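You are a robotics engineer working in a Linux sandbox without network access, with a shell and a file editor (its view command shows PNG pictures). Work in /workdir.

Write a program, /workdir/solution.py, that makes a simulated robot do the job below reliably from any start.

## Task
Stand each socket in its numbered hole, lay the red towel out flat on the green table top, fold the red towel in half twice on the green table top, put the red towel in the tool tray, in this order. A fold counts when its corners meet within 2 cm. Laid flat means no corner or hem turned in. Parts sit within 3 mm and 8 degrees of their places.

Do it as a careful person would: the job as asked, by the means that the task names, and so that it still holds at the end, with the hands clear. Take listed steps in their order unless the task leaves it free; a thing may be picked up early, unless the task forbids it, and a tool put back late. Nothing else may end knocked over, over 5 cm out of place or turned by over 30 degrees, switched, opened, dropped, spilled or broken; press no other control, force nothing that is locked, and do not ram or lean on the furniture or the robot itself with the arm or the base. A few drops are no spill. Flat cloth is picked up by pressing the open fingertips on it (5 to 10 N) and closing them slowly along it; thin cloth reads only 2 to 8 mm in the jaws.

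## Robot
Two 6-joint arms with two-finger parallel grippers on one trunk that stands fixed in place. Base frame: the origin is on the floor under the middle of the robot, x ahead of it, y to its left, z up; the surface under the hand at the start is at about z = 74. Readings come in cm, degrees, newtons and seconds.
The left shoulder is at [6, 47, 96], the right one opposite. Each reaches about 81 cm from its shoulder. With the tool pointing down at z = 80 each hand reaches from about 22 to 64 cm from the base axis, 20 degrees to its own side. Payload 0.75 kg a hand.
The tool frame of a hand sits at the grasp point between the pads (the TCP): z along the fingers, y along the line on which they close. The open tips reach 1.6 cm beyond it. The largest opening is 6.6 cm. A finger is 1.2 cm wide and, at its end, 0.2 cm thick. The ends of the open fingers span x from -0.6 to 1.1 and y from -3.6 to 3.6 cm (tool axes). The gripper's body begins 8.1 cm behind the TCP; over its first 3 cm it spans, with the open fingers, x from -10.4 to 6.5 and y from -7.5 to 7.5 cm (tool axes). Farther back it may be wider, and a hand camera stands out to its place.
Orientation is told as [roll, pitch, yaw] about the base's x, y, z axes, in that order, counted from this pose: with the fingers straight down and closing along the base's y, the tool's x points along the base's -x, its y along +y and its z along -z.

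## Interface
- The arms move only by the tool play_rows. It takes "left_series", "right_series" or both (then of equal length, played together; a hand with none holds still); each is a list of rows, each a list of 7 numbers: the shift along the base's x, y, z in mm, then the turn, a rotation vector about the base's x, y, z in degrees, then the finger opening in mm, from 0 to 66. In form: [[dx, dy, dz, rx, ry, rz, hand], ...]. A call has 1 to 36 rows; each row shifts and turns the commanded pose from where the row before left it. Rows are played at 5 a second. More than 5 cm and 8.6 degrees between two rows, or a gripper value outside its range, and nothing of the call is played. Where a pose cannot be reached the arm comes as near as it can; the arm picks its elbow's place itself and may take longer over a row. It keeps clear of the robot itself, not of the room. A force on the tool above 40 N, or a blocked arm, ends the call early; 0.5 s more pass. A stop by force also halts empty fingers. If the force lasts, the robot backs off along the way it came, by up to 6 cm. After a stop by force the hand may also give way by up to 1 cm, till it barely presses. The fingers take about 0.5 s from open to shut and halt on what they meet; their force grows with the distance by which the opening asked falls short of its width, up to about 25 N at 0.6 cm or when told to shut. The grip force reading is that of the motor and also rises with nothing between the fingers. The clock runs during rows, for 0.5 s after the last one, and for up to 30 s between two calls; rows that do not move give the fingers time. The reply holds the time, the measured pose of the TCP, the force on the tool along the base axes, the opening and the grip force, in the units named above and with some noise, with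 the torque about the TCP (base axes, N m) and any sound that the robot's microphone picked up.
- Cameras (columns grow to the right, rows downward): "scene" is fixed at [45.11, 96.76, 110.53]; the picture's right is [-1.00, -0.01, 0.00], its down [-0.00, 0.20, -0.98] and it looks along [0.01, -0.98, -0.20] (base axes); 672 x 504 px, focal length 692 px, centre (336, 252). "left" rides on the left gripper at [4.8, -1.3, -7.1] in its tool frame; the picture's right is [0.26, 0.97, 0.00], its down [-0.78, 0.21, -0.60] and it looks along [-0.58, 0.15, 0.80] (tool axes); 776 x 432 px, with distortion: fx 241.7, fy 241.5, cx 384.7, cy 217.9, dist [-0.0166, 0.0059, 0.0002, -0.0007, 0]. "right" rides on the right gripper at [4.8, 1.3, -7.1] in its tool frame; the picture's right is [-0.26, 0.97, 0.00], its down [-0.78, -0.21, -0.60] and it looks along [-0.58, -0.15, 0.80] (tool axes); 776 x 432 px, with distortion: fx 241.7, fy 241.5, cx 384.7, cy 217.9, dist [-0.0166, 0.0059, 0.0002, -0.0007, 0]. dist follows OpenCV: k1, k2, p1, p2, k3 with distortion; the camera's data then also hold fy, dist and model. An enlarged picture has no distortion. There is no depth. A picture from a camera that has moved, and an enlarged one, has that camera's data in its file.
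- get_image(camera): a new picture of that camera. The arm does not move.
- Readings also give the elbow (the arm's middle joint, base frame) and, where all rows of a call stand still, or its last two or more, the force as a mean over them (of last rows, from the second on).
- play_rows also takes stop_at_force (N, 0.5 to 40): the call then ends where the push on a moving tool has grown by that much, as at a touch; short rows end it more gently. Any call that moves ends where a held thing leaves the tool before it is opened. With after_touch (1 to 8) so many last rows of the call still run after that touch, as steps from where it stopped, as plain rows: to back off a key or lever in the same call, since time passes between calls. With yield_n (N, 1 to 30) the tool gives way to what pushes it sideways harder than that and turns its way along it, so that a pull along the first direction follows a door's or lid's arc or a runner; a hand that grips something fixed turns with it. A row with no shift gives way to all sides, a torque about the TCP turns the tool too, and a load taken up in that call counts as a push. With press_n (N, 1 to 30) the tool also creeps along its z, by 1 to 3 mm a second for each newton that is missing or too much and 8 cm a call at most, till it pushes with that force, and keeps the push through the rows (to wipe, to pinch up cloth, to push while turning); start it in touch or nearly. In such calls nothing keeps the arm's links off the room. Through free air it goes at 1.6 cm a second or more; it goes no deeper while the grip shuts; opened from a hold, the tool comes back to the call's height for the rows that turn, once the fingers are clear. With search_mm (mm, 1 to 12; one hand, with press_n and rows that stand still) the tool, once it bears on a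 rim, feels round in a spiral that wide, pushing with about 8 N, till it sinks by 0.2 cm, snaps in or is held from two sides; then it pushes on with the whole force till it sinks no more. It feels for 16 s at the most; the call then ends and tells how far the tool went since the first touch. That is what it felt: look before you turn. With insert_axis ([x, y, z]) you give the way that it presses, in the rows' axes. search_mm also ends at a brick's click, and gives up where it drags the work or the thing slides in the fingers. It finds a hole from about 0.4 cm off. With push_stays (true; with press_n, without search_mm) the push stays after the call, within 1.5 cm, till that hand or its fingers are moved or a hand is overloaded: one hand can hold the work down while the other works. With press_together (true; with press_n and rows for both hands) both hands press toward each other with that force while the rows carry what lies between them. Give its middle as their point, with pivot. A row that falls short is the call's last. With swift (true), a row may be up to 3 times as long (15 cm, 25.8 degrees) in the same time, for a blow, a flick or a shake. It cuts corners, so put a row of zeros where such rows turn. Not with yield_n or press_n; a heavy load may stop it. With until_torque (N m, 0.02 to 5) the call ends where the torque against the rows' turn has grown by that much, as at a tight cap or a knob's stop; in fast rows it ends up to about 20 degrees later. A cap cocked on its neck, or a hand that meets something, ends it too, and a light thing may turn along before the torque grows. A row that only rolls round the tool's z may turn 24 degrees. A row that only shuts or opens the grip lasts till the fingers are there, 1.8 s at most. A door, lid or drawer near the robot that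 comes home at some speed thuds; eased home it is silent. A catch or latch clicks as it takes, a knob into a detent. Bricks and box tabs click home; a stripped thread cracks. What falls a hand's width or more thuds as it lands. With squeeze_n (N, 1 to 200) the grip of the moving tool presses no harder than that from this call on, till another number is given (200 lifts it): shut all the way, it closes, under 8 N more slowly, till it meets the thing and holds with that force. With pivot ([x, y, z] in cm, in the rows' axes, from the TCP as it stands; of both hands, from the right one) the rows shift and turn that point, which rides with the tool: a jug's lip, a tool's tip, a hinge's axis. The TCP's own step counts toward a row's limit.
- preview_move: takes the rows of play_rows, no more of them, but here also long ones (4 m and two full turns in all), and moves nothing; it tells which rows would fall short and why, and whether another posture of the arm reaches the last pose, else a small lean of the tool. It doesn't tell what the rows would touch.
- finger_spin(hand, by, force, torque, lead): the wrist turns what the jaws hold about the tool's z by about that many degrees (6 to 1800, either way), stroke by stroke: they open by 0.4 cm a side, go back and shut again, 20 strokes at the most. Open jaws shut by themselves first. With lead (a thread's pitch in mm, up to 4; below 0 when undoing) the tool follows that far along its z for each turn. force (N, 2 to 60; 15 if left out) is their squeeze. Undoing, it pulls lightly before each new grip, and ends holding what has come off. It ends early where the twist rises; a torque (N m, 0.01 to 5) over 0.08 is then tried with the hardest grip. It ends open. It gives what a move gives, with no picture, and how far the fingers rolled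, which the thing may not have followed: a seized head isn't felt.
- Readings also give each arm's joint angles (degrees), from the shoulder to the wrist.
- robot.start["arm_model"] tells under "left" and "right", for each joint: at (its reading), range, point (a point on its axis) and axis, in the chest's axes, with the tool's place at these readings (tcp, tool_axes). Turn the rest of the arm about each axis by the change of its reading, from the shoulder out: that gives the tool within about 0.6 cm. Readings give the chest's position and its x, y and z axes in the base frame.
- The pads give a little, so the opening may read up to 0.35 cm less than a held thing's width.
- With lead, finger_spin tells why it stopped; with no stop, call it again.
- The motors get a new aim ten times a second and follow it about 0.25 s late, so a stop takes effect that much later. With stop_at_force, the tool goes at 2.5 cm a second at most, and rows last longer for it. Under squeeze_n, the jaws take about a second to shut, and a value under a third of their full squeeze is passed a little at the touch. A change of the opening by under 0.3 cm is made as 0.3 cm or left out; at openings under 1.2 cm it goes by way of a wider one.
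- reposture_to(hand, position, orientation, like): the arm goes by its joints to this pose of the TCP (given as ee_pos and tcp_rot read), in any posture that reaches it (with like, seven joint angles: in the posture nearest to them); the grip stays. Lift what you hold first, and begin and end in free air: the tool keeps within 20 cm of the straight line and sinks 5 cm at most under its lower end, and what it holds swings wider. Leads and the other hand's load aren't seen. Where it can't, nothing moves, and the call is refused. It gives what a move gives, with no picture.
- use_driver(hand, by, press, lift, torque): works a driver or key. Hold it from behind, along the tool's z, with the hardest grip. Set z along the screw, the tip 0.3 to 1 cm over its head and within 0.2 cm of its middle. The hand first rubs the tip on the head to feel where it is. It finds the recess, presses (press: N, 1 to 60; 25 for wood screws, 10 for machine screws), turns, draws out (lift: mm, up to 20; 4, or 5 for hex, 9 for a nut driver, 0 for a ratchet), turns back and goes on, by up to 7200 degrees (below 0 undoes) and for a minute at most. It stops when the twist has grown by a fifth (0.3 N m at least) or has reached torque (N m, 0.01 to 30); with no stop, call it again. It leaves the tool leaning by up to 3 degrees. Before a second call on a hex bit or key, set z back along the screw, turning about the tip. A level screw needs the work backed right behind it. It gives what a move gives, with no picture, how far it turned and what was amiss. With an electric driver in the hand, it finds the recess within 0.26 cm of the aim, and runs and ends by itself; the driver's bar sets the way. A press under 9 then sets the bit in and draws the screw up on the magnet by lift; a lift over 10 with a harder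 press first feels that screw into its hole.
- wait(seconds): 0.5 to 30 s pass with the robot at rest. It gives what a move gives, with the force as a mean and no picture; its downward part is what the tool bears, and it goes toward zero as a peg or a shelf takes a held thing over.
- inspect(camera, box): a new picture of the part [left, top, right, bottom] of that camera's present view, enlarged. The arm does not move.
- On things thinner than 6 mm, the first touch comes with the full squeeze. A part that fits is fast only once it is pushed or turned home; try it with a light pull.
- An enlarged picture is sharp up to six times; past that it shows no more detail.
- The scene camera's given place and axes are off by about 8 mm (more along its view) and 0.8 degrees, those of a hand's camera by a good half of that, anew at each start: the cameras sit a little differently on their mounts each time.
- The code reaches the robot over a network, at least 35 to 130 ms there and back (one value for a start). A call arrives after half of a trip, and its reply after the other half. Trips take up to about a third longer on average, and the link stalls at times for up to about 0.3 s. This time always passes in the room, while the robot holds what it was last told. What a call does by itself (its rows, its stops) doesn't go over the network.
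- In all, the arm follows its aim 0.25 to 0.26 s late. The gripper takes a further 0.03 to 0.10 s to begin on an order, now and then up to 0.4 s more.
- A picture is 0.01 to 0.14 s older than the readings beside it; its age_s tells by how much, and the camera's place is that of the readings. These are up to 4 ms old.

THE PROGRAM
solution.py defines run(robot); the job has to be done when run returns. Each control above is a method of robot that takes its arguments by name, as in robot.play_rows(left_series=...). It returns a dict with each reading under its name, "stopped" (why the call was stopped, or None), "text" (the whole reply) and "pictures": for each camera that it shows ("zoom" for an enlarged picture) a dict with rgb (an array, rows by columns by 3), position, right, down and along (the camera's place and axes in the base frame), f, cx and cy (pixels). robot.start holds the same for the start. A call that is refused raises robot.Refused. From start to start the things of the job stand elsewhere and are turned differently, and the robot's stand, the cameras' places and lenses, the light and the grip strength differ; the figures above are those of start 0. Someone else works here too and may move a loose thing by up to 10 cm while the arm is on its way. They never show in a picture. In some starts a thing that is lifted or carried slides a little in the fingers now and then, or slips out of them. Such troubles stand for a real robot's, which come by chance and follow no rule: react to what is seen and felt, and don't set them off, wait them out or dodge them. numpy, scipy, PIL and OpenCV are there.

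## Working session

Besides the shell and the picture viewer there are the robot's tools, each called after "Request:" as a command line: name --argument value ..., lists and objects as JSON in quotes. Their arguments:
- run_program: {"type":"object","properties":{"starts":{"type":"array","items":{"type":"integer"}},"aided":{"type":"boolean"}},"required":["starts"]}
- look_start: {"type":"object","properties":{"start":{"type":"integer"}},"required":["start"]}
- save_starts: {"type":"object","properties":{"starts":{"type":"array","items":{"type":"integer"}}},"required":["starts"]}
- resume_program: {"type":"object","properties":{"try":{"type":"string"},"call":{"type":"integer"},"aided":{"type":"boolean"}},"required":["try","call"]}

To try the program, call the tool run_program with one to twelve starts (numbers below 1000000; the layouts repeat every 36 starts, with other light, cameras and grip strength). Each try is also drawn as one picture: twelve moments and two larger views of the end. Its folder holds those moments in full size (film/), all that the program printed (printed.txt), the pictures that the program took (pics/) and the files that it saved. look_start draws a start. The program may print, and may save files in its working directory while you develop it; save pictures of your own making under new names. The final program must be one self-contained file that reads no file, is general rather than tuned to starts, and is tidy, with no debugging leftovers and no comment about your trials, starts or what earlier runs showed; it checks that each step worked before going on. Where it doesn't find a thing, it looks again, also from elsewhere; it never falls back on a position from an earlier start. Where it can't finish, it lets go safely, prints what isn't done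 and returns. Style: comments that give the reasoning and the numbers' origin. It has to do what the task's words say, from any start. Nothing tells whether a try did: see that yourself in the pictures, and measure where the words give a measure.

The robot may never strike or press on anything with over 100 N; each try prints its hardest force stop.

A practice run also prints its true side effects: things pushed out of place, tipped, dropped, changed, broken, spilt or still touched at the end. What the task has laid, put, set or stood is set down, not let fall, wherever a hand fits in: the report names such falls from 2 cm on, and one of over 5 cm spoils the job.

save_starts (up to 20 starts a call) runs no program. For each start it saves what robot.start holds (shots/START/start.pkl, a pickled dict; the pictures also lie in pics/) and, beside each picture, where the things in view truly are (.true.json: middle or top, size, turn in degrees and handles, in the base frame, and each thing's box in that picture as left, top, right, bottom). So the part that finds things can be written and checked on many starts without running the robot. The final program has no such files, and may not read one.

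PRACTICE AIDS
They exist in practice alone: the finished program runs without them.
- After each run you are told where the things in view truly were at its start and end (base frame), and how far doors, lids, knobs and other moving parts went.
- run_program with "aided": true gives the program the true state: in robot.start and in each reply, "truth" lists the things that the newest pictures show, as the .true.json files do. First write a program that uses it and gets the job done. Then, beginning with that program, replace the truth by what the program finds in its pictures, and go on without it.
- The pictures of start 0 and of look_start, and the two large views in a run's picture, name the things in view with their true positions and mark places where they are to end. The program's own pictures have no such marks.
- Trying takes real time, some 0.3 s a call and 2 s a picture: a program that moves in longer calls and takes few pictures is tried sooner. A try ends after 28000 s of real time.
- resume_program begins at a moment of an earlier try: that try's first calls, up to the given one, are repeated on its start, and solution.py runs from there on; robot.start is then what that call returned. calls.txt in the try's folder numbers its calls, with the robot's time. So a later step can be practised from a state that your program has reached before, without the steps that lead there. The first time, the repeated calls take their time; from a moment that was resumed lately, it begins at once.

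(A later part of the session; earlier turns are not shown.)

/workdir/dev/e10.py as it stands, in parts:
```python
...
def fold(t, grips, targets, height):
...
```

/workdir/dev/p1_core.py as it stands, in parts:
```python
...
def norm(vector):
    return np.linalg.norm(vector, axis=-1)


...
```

View /workdir/v/a.jpg

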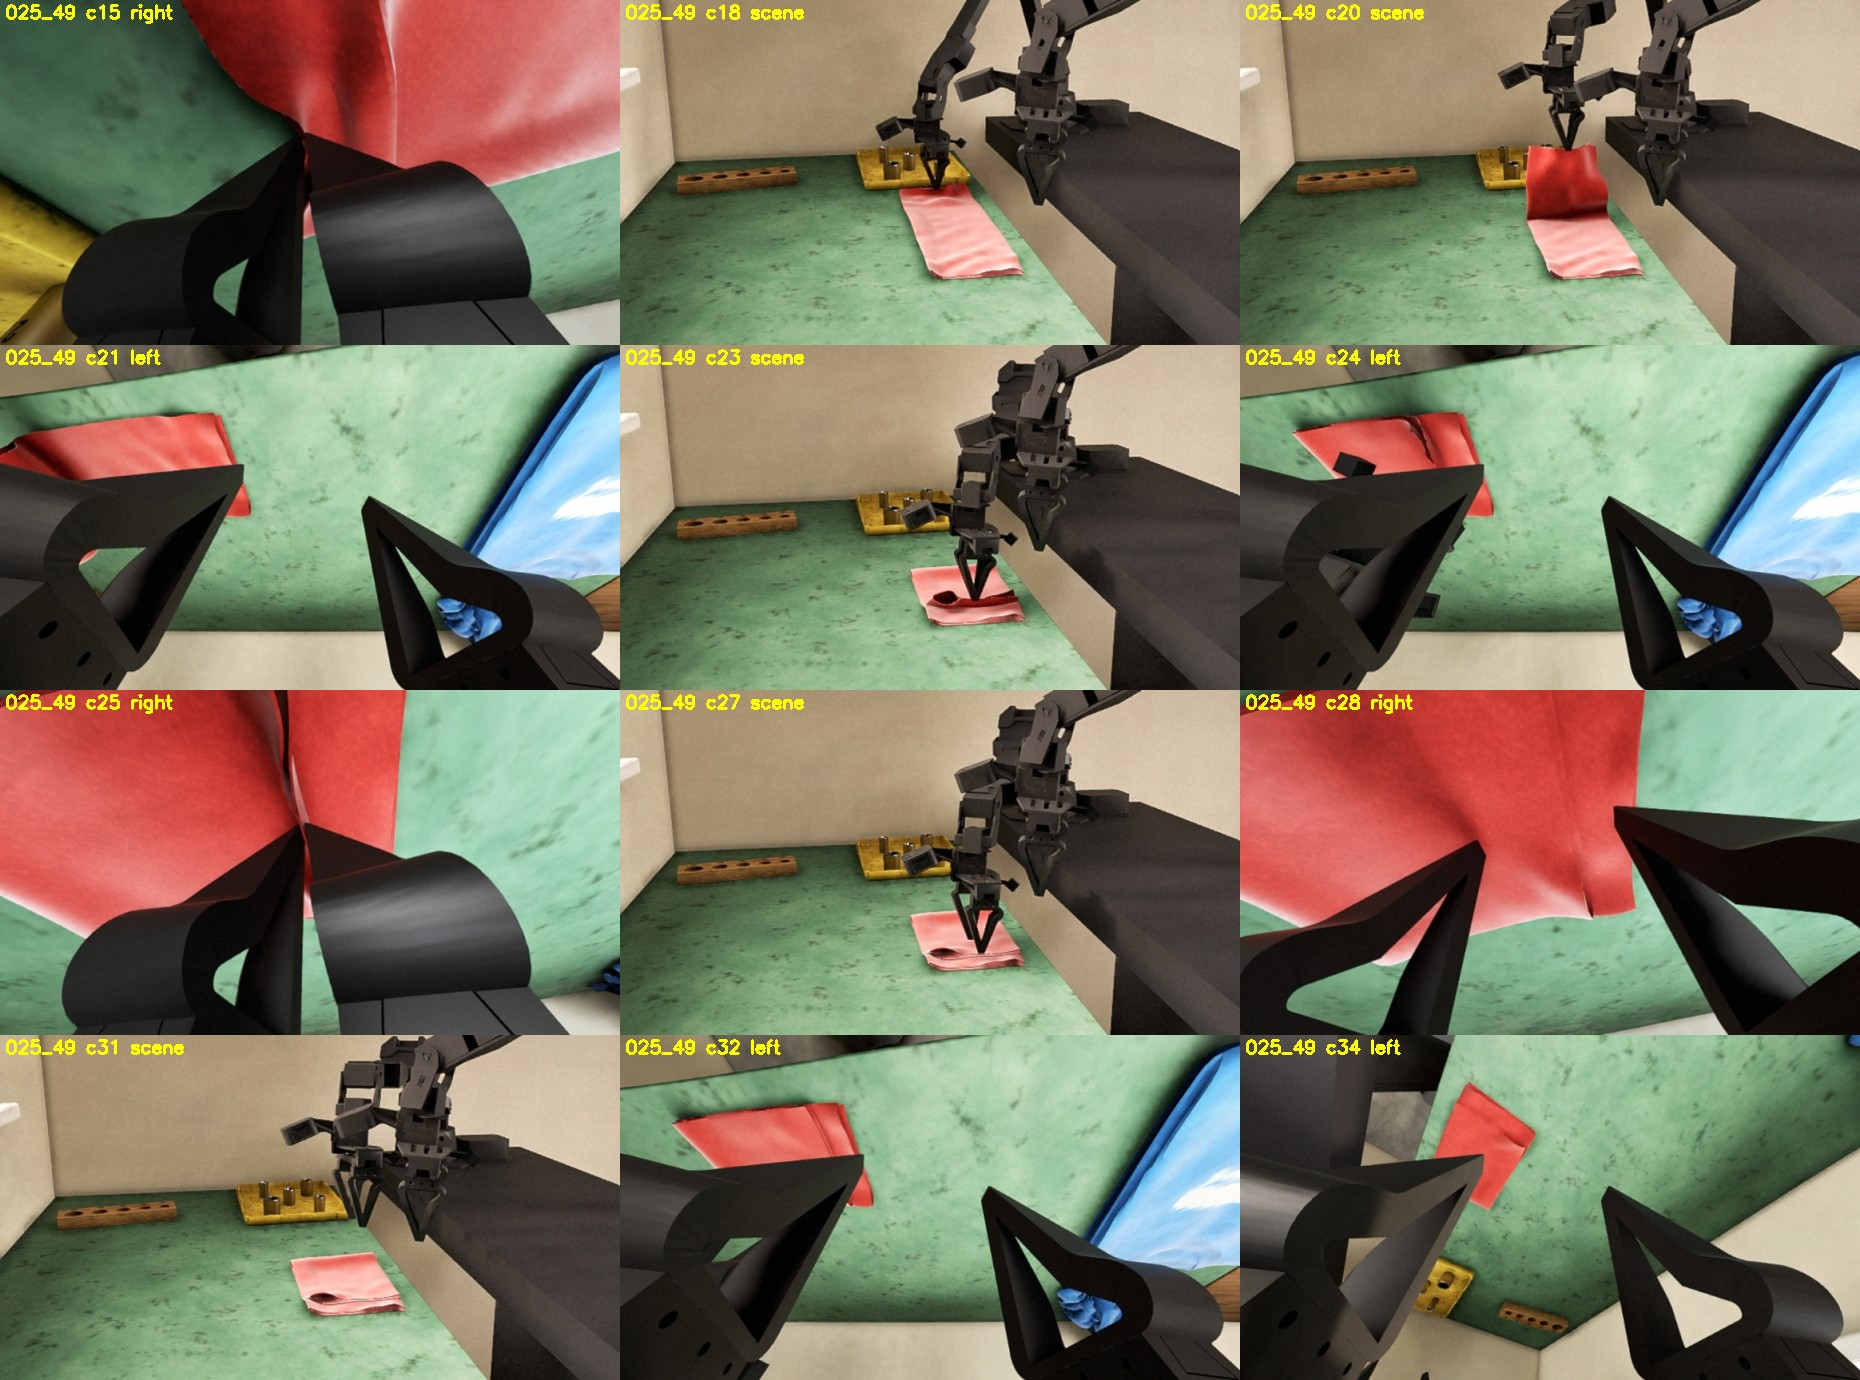

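```bash
cd /workdir/dev
cat > t_f4.py <<'E'
import glob,re,sys,ast,numpy as np
np.set_printoptions(precision=1,suppress=True,linewidth=200)
for d in sorted(sum([glob.glob('../runs/'+a) for a in sys.argv[1:]],[])):
    L=open(d+'/notes.txt').read().splitlines(); seen=None
    for i,l in enumerate(L):
        m=re.search(r'\] (seen) ([\d.]+) (\[\[.*\]\])',l)
        if m: seen=np.array(ast.literal_eval(m.group(3))); top=m.group(2)
        if '] OUTLINE' in l: ol=re.sub(r' middle \[.*?\]','',l.split('area')[1])
        if '] FOLD1' in l:
            s=np.linalg.norm(seen-np.roll(seen,-1,0),axis=1); dg=np.linalg.norm(seen[:2]-seen[2:],axis=1)
            out=[ol,'top',top,'sides',s,'diag',dg,'z',seen[:,2]-74]
            for k in L[i+1:i+16]:
                if '] OUTLINE' in k: out.append('\n      -> '+re.sub(r' middle \[.*?\]','',k.split('area')[1]))
                if 'MEET' in k: out.append(k[k.index(' a '):k.index(' b ')]+k[k.index(' z '):]); break
            print(d[8:].replace('start',''),l.split()[0],*out)
E
python3 t_f4.py '020_*' '021_*'
```

```text
020_36 [c149  1119 [28.83 28.75] [38.42 39.81] 0.84 0 top 75.50 sides [28.9 39.2 28.8 36.4] diag [48.1 46.9] z [0.1 0.1 0.1 0.1] 
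      ->  578 [14.71 14.78] [39.71 39.28] 0.97 1  a [0.4 0.1] [-0.2 -1.6] z [74.3 74.1 74.1 74.3]
020_37 [c152  1153 [29.37 29.39] [39.35 39.28] 0.59 0 top 74.90 sides [29.2 39.  29.3 39.1] diag [48.8 48.8] z [0.8 0.1 0.4 0.1] 
      ->  575 [14.96 14.59] [39.59 38.74] 1.05 1  a [-0.1  0. ] [-0.5 -0.5] z [74.9 74.1 74.1 74.6]
020_42 [c131  1158 [29.3  29.51] [39.42 39.36] 0.54 0 top 74.80 sides [29.6 39.3 29.5 39.1] diag [49.3 48.9] z [0.1 0.4 0.3 0.3] 
      ->  587 [14.73 14.89] [39.85 39.49] 0.80 1  a [-0.5 -0.1] [-0.7 -0.6] z [74.2 74.1 74.1 74.7]
020_43 [c178  1144 [29.28 29.26] [39.06 39.27] 0.53 0 top 75.10 sides [28.9 39.3 29.7 38.7] diag [48.8 48.8] z [0.1 0.5 0.3 0.1] 
      ->  574 [14.5  14.38] [41.62 39.64] 2.15 None  a [ 1.4 -1.8] [-1.5 -2.2] z [74.1 74.1 74.1 74.2]
020_46 [c244  1119 [28.9  28.89] [39.61 38.11] 1.22 0 top 75.30 sides [28.6 37.9 27.5 38.1] diag [48.8 45.6] z [0.4 0.6 0.1 1.3] 
      ->  576 [14.31 14.97] [40.99 38.93] 2.52 None  a [-0.1 -1.4] [-1.3 -2.3] z [74.3 74.1 74.7 75.5]
020_49 [c93  1141 [29.13 28.97] [39.04 39.63] 0.57 0 top 74.80 sides [29.2 39.1 29.3 38.5] diag [49.2 47.9] z [0.1 0.5 0.2 0.1] 
      ->  582 [14.7 14.9] [39.88 39.37] 1.09 1  a [-0.2 -0.2] [-0.3 -0.7] z [74.4 74.1 74.1 74.1]
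020_51 [c173  1123 [28.57 28.95] [39.66 38.7 ] 1.16 0 top 75.00 sides [29.1 38.8 28.3 38.6] diag [47.6 48.7] z [0.9 0.1 0.8 0.6] 
      ->  578 [14.58 14.56] [40.14 39.9 ] 1.24 1  a [-0.1  0.5] [-1.7  0.9] z [74.7 74.1 74.1 74.7]
021_41 [c232  1147 [29.05 29.37] [39.51 39.11] 0.58 0 top 74.80 sides [29.1 38.7 29.3 38.9] diag [48.6 48.7] z [0.1 0.1 0.1 0.1] 
      ->  585 [14.9 14.9] [39.57 39.31] 0.97 1  a [-0.5  0. ] [-0.6 -0.6] z [74.2 74.1 74.2 74.1]
021_44 [c261  1157 [29.56 29.21] [39.42 39.45] 0.66 0 top 74.80 sides [29.3 39.1 29.6 38.9] diag [49.5 48.3] z [0.2 0.6 0.1 0.1] 
      ->  578 [14.7  14.66] [39.91 39.1 ] 1.04 1  a [-0.4 -0.4] [-0.7 -1.2] z [74.4 74.1 74.1 74.2]
021_47 [c326  1126 [28.82 28.81] [39.11 39.22] 0.74 0 top 75.00 sides [29.3 38.8 29.5 37.9] diag [49.1 47.6] z [0.5 0.2 0.7 0.1] 
      ->  580 [14.34 15.01] [39.95 39.04] 0.63 1  a [0.5 0.6] [0.6 0.5] z [74.1 74.4 74.7 74.1]
021_50 [c270  1133 [29.06 28.69] [39.21 39.5 ] 1.25 0 top 74.90 sides [29.2 39.3 27.6 37. ] diag [49.5 45.4] z [0.1 0.1 0.2 0.1] 
      ->  588 [14.81 14.8 ] [40.26 39.3 ] 0.77 1  a [0.4 0.7] [1.5 1.7] z [74.1 74.1 75.6 75.1]
021_52 [c329  1152 [29.4 29.3] [39.02 39.71] 0.69 0 top 74.80 sides [29.  39.2 28.9 38.8] diag [48.4 48.8] z [0.4 0.1 0.1 0.1] 
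      ->  574 [14.65 14.85] [39.57 38.92] 1.08 1  a [-0.6  0.4] [ 0.  -0.1] z [74.7 74.4 74.1 74.2]
021_56 [c249  1158 [29.1  29.61] [39.38 39.65] 1.30 0 top 74.60 sides [29.4 39.3 28.1 37.6] diag [49.2 46.8] z [0.4 0.5 0.1 0.1] 
      ->  587 [14.63 14.93] [39.75 39.52] 0.55 1  a [0.4 0.3] [0.7 0.1] z [74.1 74.7 74.7 74.6]
021_71 [c225  1136 [28.17 29.58] [39.71 39.43] 0.97 0 top 75.40 sides [29.4 38.5 28.4 38.6] diag [47.5 48.9] z [0.1 0.1 0.1 0.2] 
      ->  566 [14.   14.95] [39.75 39.23] 1.70 None  a [-0.6  1.3] [3.1 0.8] z [74.3 74.1 74.1 74.5]
021_72 [c299  1143 [29.24 28.73] [38.98 40.02] 0.88 0 top 74.60 sides [29.4 39.3 29.6 38.4] diag [48.8 48.8] z [0.1 0.3 0.2 0.2] 
      ->  586 [14.63 14.77] [39.59 39.8 ] 0.48 1  a [-0.3  0.5] [-0.7 -0.3] z [74.2 74.1 74.3 74.4]
```

```bash
cd /workdir/dev; ls -la; wc -l p1_core.py p2_vision.py p3_sockets.py p4_towel.py; cat build.sh; cat hooks.py
```

```text
total 723164
drwxr-xr-x 2 agent agent      4096 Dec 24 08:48 .
drwxr-xr-x 8 agent agent      4096 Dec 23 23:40 ..
-rw-r--r-- 1 agent agent      4905 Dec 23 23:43 ba.py
-rw-r--r-- 1 agent agent      3413 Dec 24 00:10 ba2.py
-rw-r--r-- 1 agent agent     95905 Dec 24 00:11 ba_10.pkl
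-rw-r--r-- 1 agent agent     95829 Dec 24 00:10 ba_23.pkl
-rwxr-xr-x 1 agent agent       570 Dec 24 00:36 build.sh
-rw-r--r-- 1 agent agent      2076 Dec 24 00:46 devlib.py
-rw-r--r-- 1 agent agent  41975886 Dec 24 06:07 ds.pkl
-rw-r--r-- 1 agent agent       558 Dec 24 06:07 dslib.py
-rw-r--r-- 1 agent agent      1500 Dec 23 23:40 e1.py
-rw-r--r-- 1 agent agent      4804 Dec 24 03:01 e10.py
-rw-r--r-- 1 agent agent      3209 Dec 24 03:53 e11.py
-rw-r--r-- 1 agent agent      3967 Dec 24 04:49 e12.py
-rw-r--r-- 1 agent agent      3915 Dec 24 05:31 e13.py
-rw-r--r-- 1 agent agent       903 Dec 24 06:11 e14.py
-rw-r--r-- 1 agent agent      1397 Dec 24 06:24 e15.py
-rw-r--r-- 1 agent agent       437 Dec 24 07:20 e16.py
-rw-r--r-- 1 agent agent      3075 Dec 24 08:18 e17.py
-rw-r--r-- 1 agent agent      2053 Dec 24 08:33 e18.py
-rw-r--r-- 1 agent agent      1802 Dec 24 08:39 e19.py
-rw-r--r-- 1 agent agent      2040 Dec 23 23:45 e2.py
-rw-r--r-- 1 agent agent      2843 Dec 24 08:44 e20.py
-rw-r--r-- 1 agent agent      1556 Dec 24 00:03 e3.py
-rw-r--r-- 1 agent agent      5075 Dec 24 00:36 e4.py
-rw-r--r-- 1 agent agent       287 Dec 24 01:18 e5.py
-rw-r--r-- 1 agent agent      1146 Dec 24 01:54 e6.py
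-rw-r--r-- 1 agent agent      5666 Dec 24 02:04 e7.py
-rw-r--r-- 1 agent agent      9717 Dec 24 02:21 e8.py
-rw-r--r-- 1 agent agent      2673 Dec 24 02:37 e9.py
-rw-r--r-- 1 agent agent       374 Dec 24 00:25 err_10.pkl
-rw-r--r-- 1 agent agent       374 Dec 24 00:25 err_23.pkl
-rw-r--r-- 1 agent agent      1924 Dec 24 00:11 fit.py
-rw-r--r-- 1 agent agent      2449 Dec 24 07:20 hooks.py
-rw-r--r-- 1 agent agent      2053 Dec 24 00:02 kin.py
-rw-r--r-- 1 agent agent      1698 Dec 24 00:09 lag.py
-rw-r--r-- 1 agent agent      2257 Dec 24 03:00 mkres.py
-rw-r--r-- 1 agent agent      1270 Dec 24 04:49 mock.py
-rw-r--r-- 1 agent agent       914 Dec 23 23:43 mont.py
-rw-r--r-- 1 agent agent     23051 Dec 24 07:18 old_p3_v1.py
-rw-r--r-- 1 agent agent     13641 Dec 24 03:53 old_p4_v1.py
-rw-r--r-- 1 agent agent     21972 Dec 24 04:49 old_p4_v2.py
-rw-r--r-- 1 agent agent     23210 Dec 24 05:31 old_p4_v3.py
-rw-r--r-- 1 agent agent     24673 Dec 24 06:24 old_p4_v4.py
-rw-r--r-- 1 agent agent     36242 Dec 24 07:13 old_p4_v5.py
-rw-r--r-- 1 agent agent     41937 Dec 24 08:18 old_p4_v6.py
-rw-r--r-- 1 agent agent 697554684 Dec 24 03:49 outl.pkl
-rw-r--r-- 1 agent agent     26144 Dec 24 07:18 p1_core.py
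-rw-r--r-- 1 agent agent     15507 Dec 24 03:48 p2_vision.py
-rw-r--r-- 1 agent agent     24167 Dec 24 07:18 p3_sockets.py
-rw-r--r-- 1 agent agent     42005 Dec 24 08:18 p4_towel.py
-rw-r--r-- 1 agent agent     62194 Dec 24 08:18 res.py
-rw-r--r-- 1 agent agent      1442 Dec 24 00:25 t_cal.py
-rw-r--r-- 1 agent agent       529 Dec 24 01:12 t_cal2.py
-rw-r--r-- 1 agent agent      1077 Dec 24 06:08 t_cls.py
-rw-r--r-- 1 agent agent      1239 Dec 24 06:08 t_cls2.py
-rw-r--r-- 1 agent agent      1397 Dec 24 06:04 t_cmp.py
-rw-r--r-- 1 agent agent      1152 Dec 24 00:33 t_col.py
-rw-r--r-- 1 agent agent      1146 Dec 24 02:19 t_cov.py
-rw-r--r-- 1 agent agent       684 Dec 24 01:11 t_creep.py
-rw-r--r-- 1 agent agent       627 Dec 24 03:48 t_data.py
-rw-r--r-- 1 agent agent      1443 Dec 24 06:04 t_ds.py
-rw-r--r-- 1 agent agent       489 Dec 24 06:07 t_ds2.py
-rw-r--r-- 1 agent agent      1200 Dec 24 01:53 t_err.py
-rw-r--r-- 1 agent agent      1447 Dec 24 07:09 t_f1.py
-rw-r--r-- 1 agent agent       686 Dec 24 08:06 t_f2.py
-rw-r--r-- 1 agent agent      1033 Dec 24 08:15 t_f3.py
-rw-r--r-- 1 agent agent       983 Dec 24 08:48 t_f4.py
-rw-r--r-- 1 agent agent       935 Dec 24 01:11 t_fk.py
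-rw-r--r-- 1 agent agent      1188 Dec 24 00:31 t_geo.py
-rw-r--r-- 1 agent agent       876 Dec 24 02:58 t_grip.py
-rw-r--r-- 1 agent agent       858 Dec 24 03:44 t_grip2.py
-rw-r--r-- 1 agent agent       472 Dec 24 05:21 t_hang.py
-rw-r--r-- 1 agent agent      2418 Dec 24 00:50 t_ins.py
-rw-r--r-- 1 agent agent       799 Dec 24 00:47 t_lag.py
-rw-r--r-- 1 agent agent      1454 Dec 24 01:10 t_lag2.py
-rw-r--r-- 1 agent agent       997 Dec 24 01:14 t_lag3.py
-rw-r--r-- 1 agent agent      1518 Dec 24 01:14 t_lag4.py
-rw-r--r-- 1 agent agent      1368 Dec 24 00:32 t_lay.py
-rw-r--r-- 1 agent agent      1155 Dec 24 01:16 t_lay2.py
-rw-r--r-- 1 agent agent      2289 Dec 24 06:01 t_lev.py
-rw-r--r-- 1 agent agent       842 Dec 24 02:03 t_mask.py
-rw-r--r-- 1 agent agent       979 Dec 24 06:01 t_miss.py
-rw-r--r-- 1 agent agent       997 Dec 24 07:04 t_o2.py
-rw-r--r-- 1 agent agent      1797 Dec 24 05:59 t_out.py
-rw-r--r-- 1 agent agent      1754 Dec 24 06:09 t_pair.py
-rw-r--r-- 1 agent agent      1967 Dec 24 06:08 t_pair2.py
-rw-r--r-- 1 agent agent       819 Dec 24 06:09 t_pair3.py
-rw-r--r-- 1 agent agent       833 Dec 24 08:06 t_pic.py
-rw-r--r-- 1 agent agent       489 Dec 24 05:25 t_pin.py
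-rw-r--r-- 1 agent agent      1487 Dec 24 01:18 t_plan.py
-rw-r--r-- 1 agent agent      1591 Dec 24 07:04 t_seq.py
-rw-r--r-- 1 agent agent       209 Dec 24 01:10 t_show.py
-rw-r--r-- 1 agent agent       470 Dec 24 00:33 t_sock.py
-rw-r--r-- 1 agent agent       706 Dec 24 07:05 t_stage.py
-rw-r--r-- 1 agent agent      1008 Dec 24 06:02 t_str.py
-rw-r--r-- 1 agent agent       589 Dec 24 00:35 t_v1.py
-rw-r--r-- 1 agent agent      2761 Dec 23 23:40 x0.py
-rw-r--r-- 1 agent agent       343 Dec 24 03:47 x1.py
-rw-r--r-- 1 agent agent      2015 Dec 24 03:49 x2.py
-rw-r--r-- 1 agent agent      1428 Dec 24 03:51 x3.py
-rw-r--r-- 1 agent agent       599 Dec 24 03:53 x4.py
-rw-r--r-- 1 agent agent       931 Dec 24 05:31 x5.py
-rw-r--r-- 1 agent agent      1155 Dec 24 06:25 x6.py
-rw-r--r-- 1 agent agent      1146 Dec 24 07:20 x7.py
-rw-r--r-- 1 agent agent       714 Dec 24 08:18 x8.py
   552 p1_core.py
   304 p2_vision.py
   459 p3_sockets.py
   752 p4_towel.py
  2067 total
#!/bin/bash
# usage: build.sh parts...   (concatenates into ../solution.py, dropping lines marked "# dev")
cd /workdir/dev
keep=0; for f in "$@"; do [ "$f" = hooks.py ] && keep=1; done
python3 - $keep "$@" <<'P'
import sys,re
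keep=sys.argv[1]=='1'; out=[]
for f in sys.argv[2:]:
    for l in open(f):
        if re.search(r'# dev\s*$',l) and (not keep or l.startswith('from ')): continue
        out.append(l)
s=''.join(out); s=re.sub(r'\n{4,}','\n\n\n',s)
open('/workdir/solution.py','w').write(s); compile(s,'solution.py','exec'); print(len(s.splitlines()),'lines')
P
from p1_core import *  # dev

import pickle, time, os, sys, traceback
np.set_printoptions(precision=2, suppress=True, linewidth=220)
LOG = []; T0 = time.time(); CLOCK = [0.0, 0]; TRUTH = {}
def note(*a):
    a = ['%.2f' % x if isinstance(x, (float, np.floating)) else x for x in a]
    with open('notes.txt', 'a') as f: print('[c%d t%.0f w%.0f]' % (CLOCK[1], CLOCK[0], time.time() - T0), *a, file=f)
class Recorder:
    def __init__(s, robot):
        s.robot = robot; s.start = robot.start; s.Refused = robot.Refused; s.last = robot.start
        LOG.append(('start', {}, robot.start))
        for t in robot.start.get('truth', []): TRUTH[t['name']] = t
    def __getattr__(s, name):
        def call(**k):
            r = getattr(s.robot, name)(**k); CLOCK[1] += 1
            if 't' in r: CLOCK[0] = r['t']
            if 'left_ee_pos' in r: s.last = r
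            for t in r.get('truth', []): TRUTH[t['name']] = t
            q = dict(r)
            if r.get('pictures'): q['pictures'] = {c: {d: e for d, e in p.items() if d != 'rgb'} for c, p in r['pictures'].items()}
            LOG.append((name, k, q))
            if r.get('stopped'): note('STOPPED', r['stopped'])
            for key in r:
                if 'out of reach' in key or 'sound' in key: note('KEY', key, r[key])
            return r
        return call
def tw(tag):
    t = TRUTH.get('red towel')
    if not t: return None
    if tag: note(tag, *[(k, v) if k not in ('own_corners', 'lies_open', 'top_z') else v for k, v in t.items() if k not in ('name', 'box', 'corners', 'centre')])
    return np.array(t['own_corners'])
STATE = {}
def keep(tag, thing):
    STATE[(CLOCK[1], tag)] = pickle.dumps(thing)
def dump():
    pickle.dump(LOG, open('log.pkl', 'wb')); pickle.dump(STATE, open('state.pkl', 'wb'))
def harness(job):
    def run(robot):
        try: job(Recorder(robot))
        except Exception: note(traceback.format_exc()); print(traceback.format_exc()[-600:])
        dump(); print('calls', CLOCK[1], 't', CLOCK[0], 'wall %.0f' % (time.time() - T0))
    return run
def label(place):
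    c = tw(None)
    if c is None: return None
    d = np.linalg.norm(c[:, :2] - place, axis=1)
    return int(d.argmin()) if d.min() < 2.5 else None
def meet(tag):
    c = tw(None)
    if c is None: return
    z = c[:, 2]; c = c[:, :2]
    note('MEET', tag, 'a', c[0] - c[1], c[3] - c[2], 'b', c[0] - c[3], c[1] - c[2], 'max', np.linalg.norm(c[:, None] - c, axis=-1).max(), 'z', z)
```

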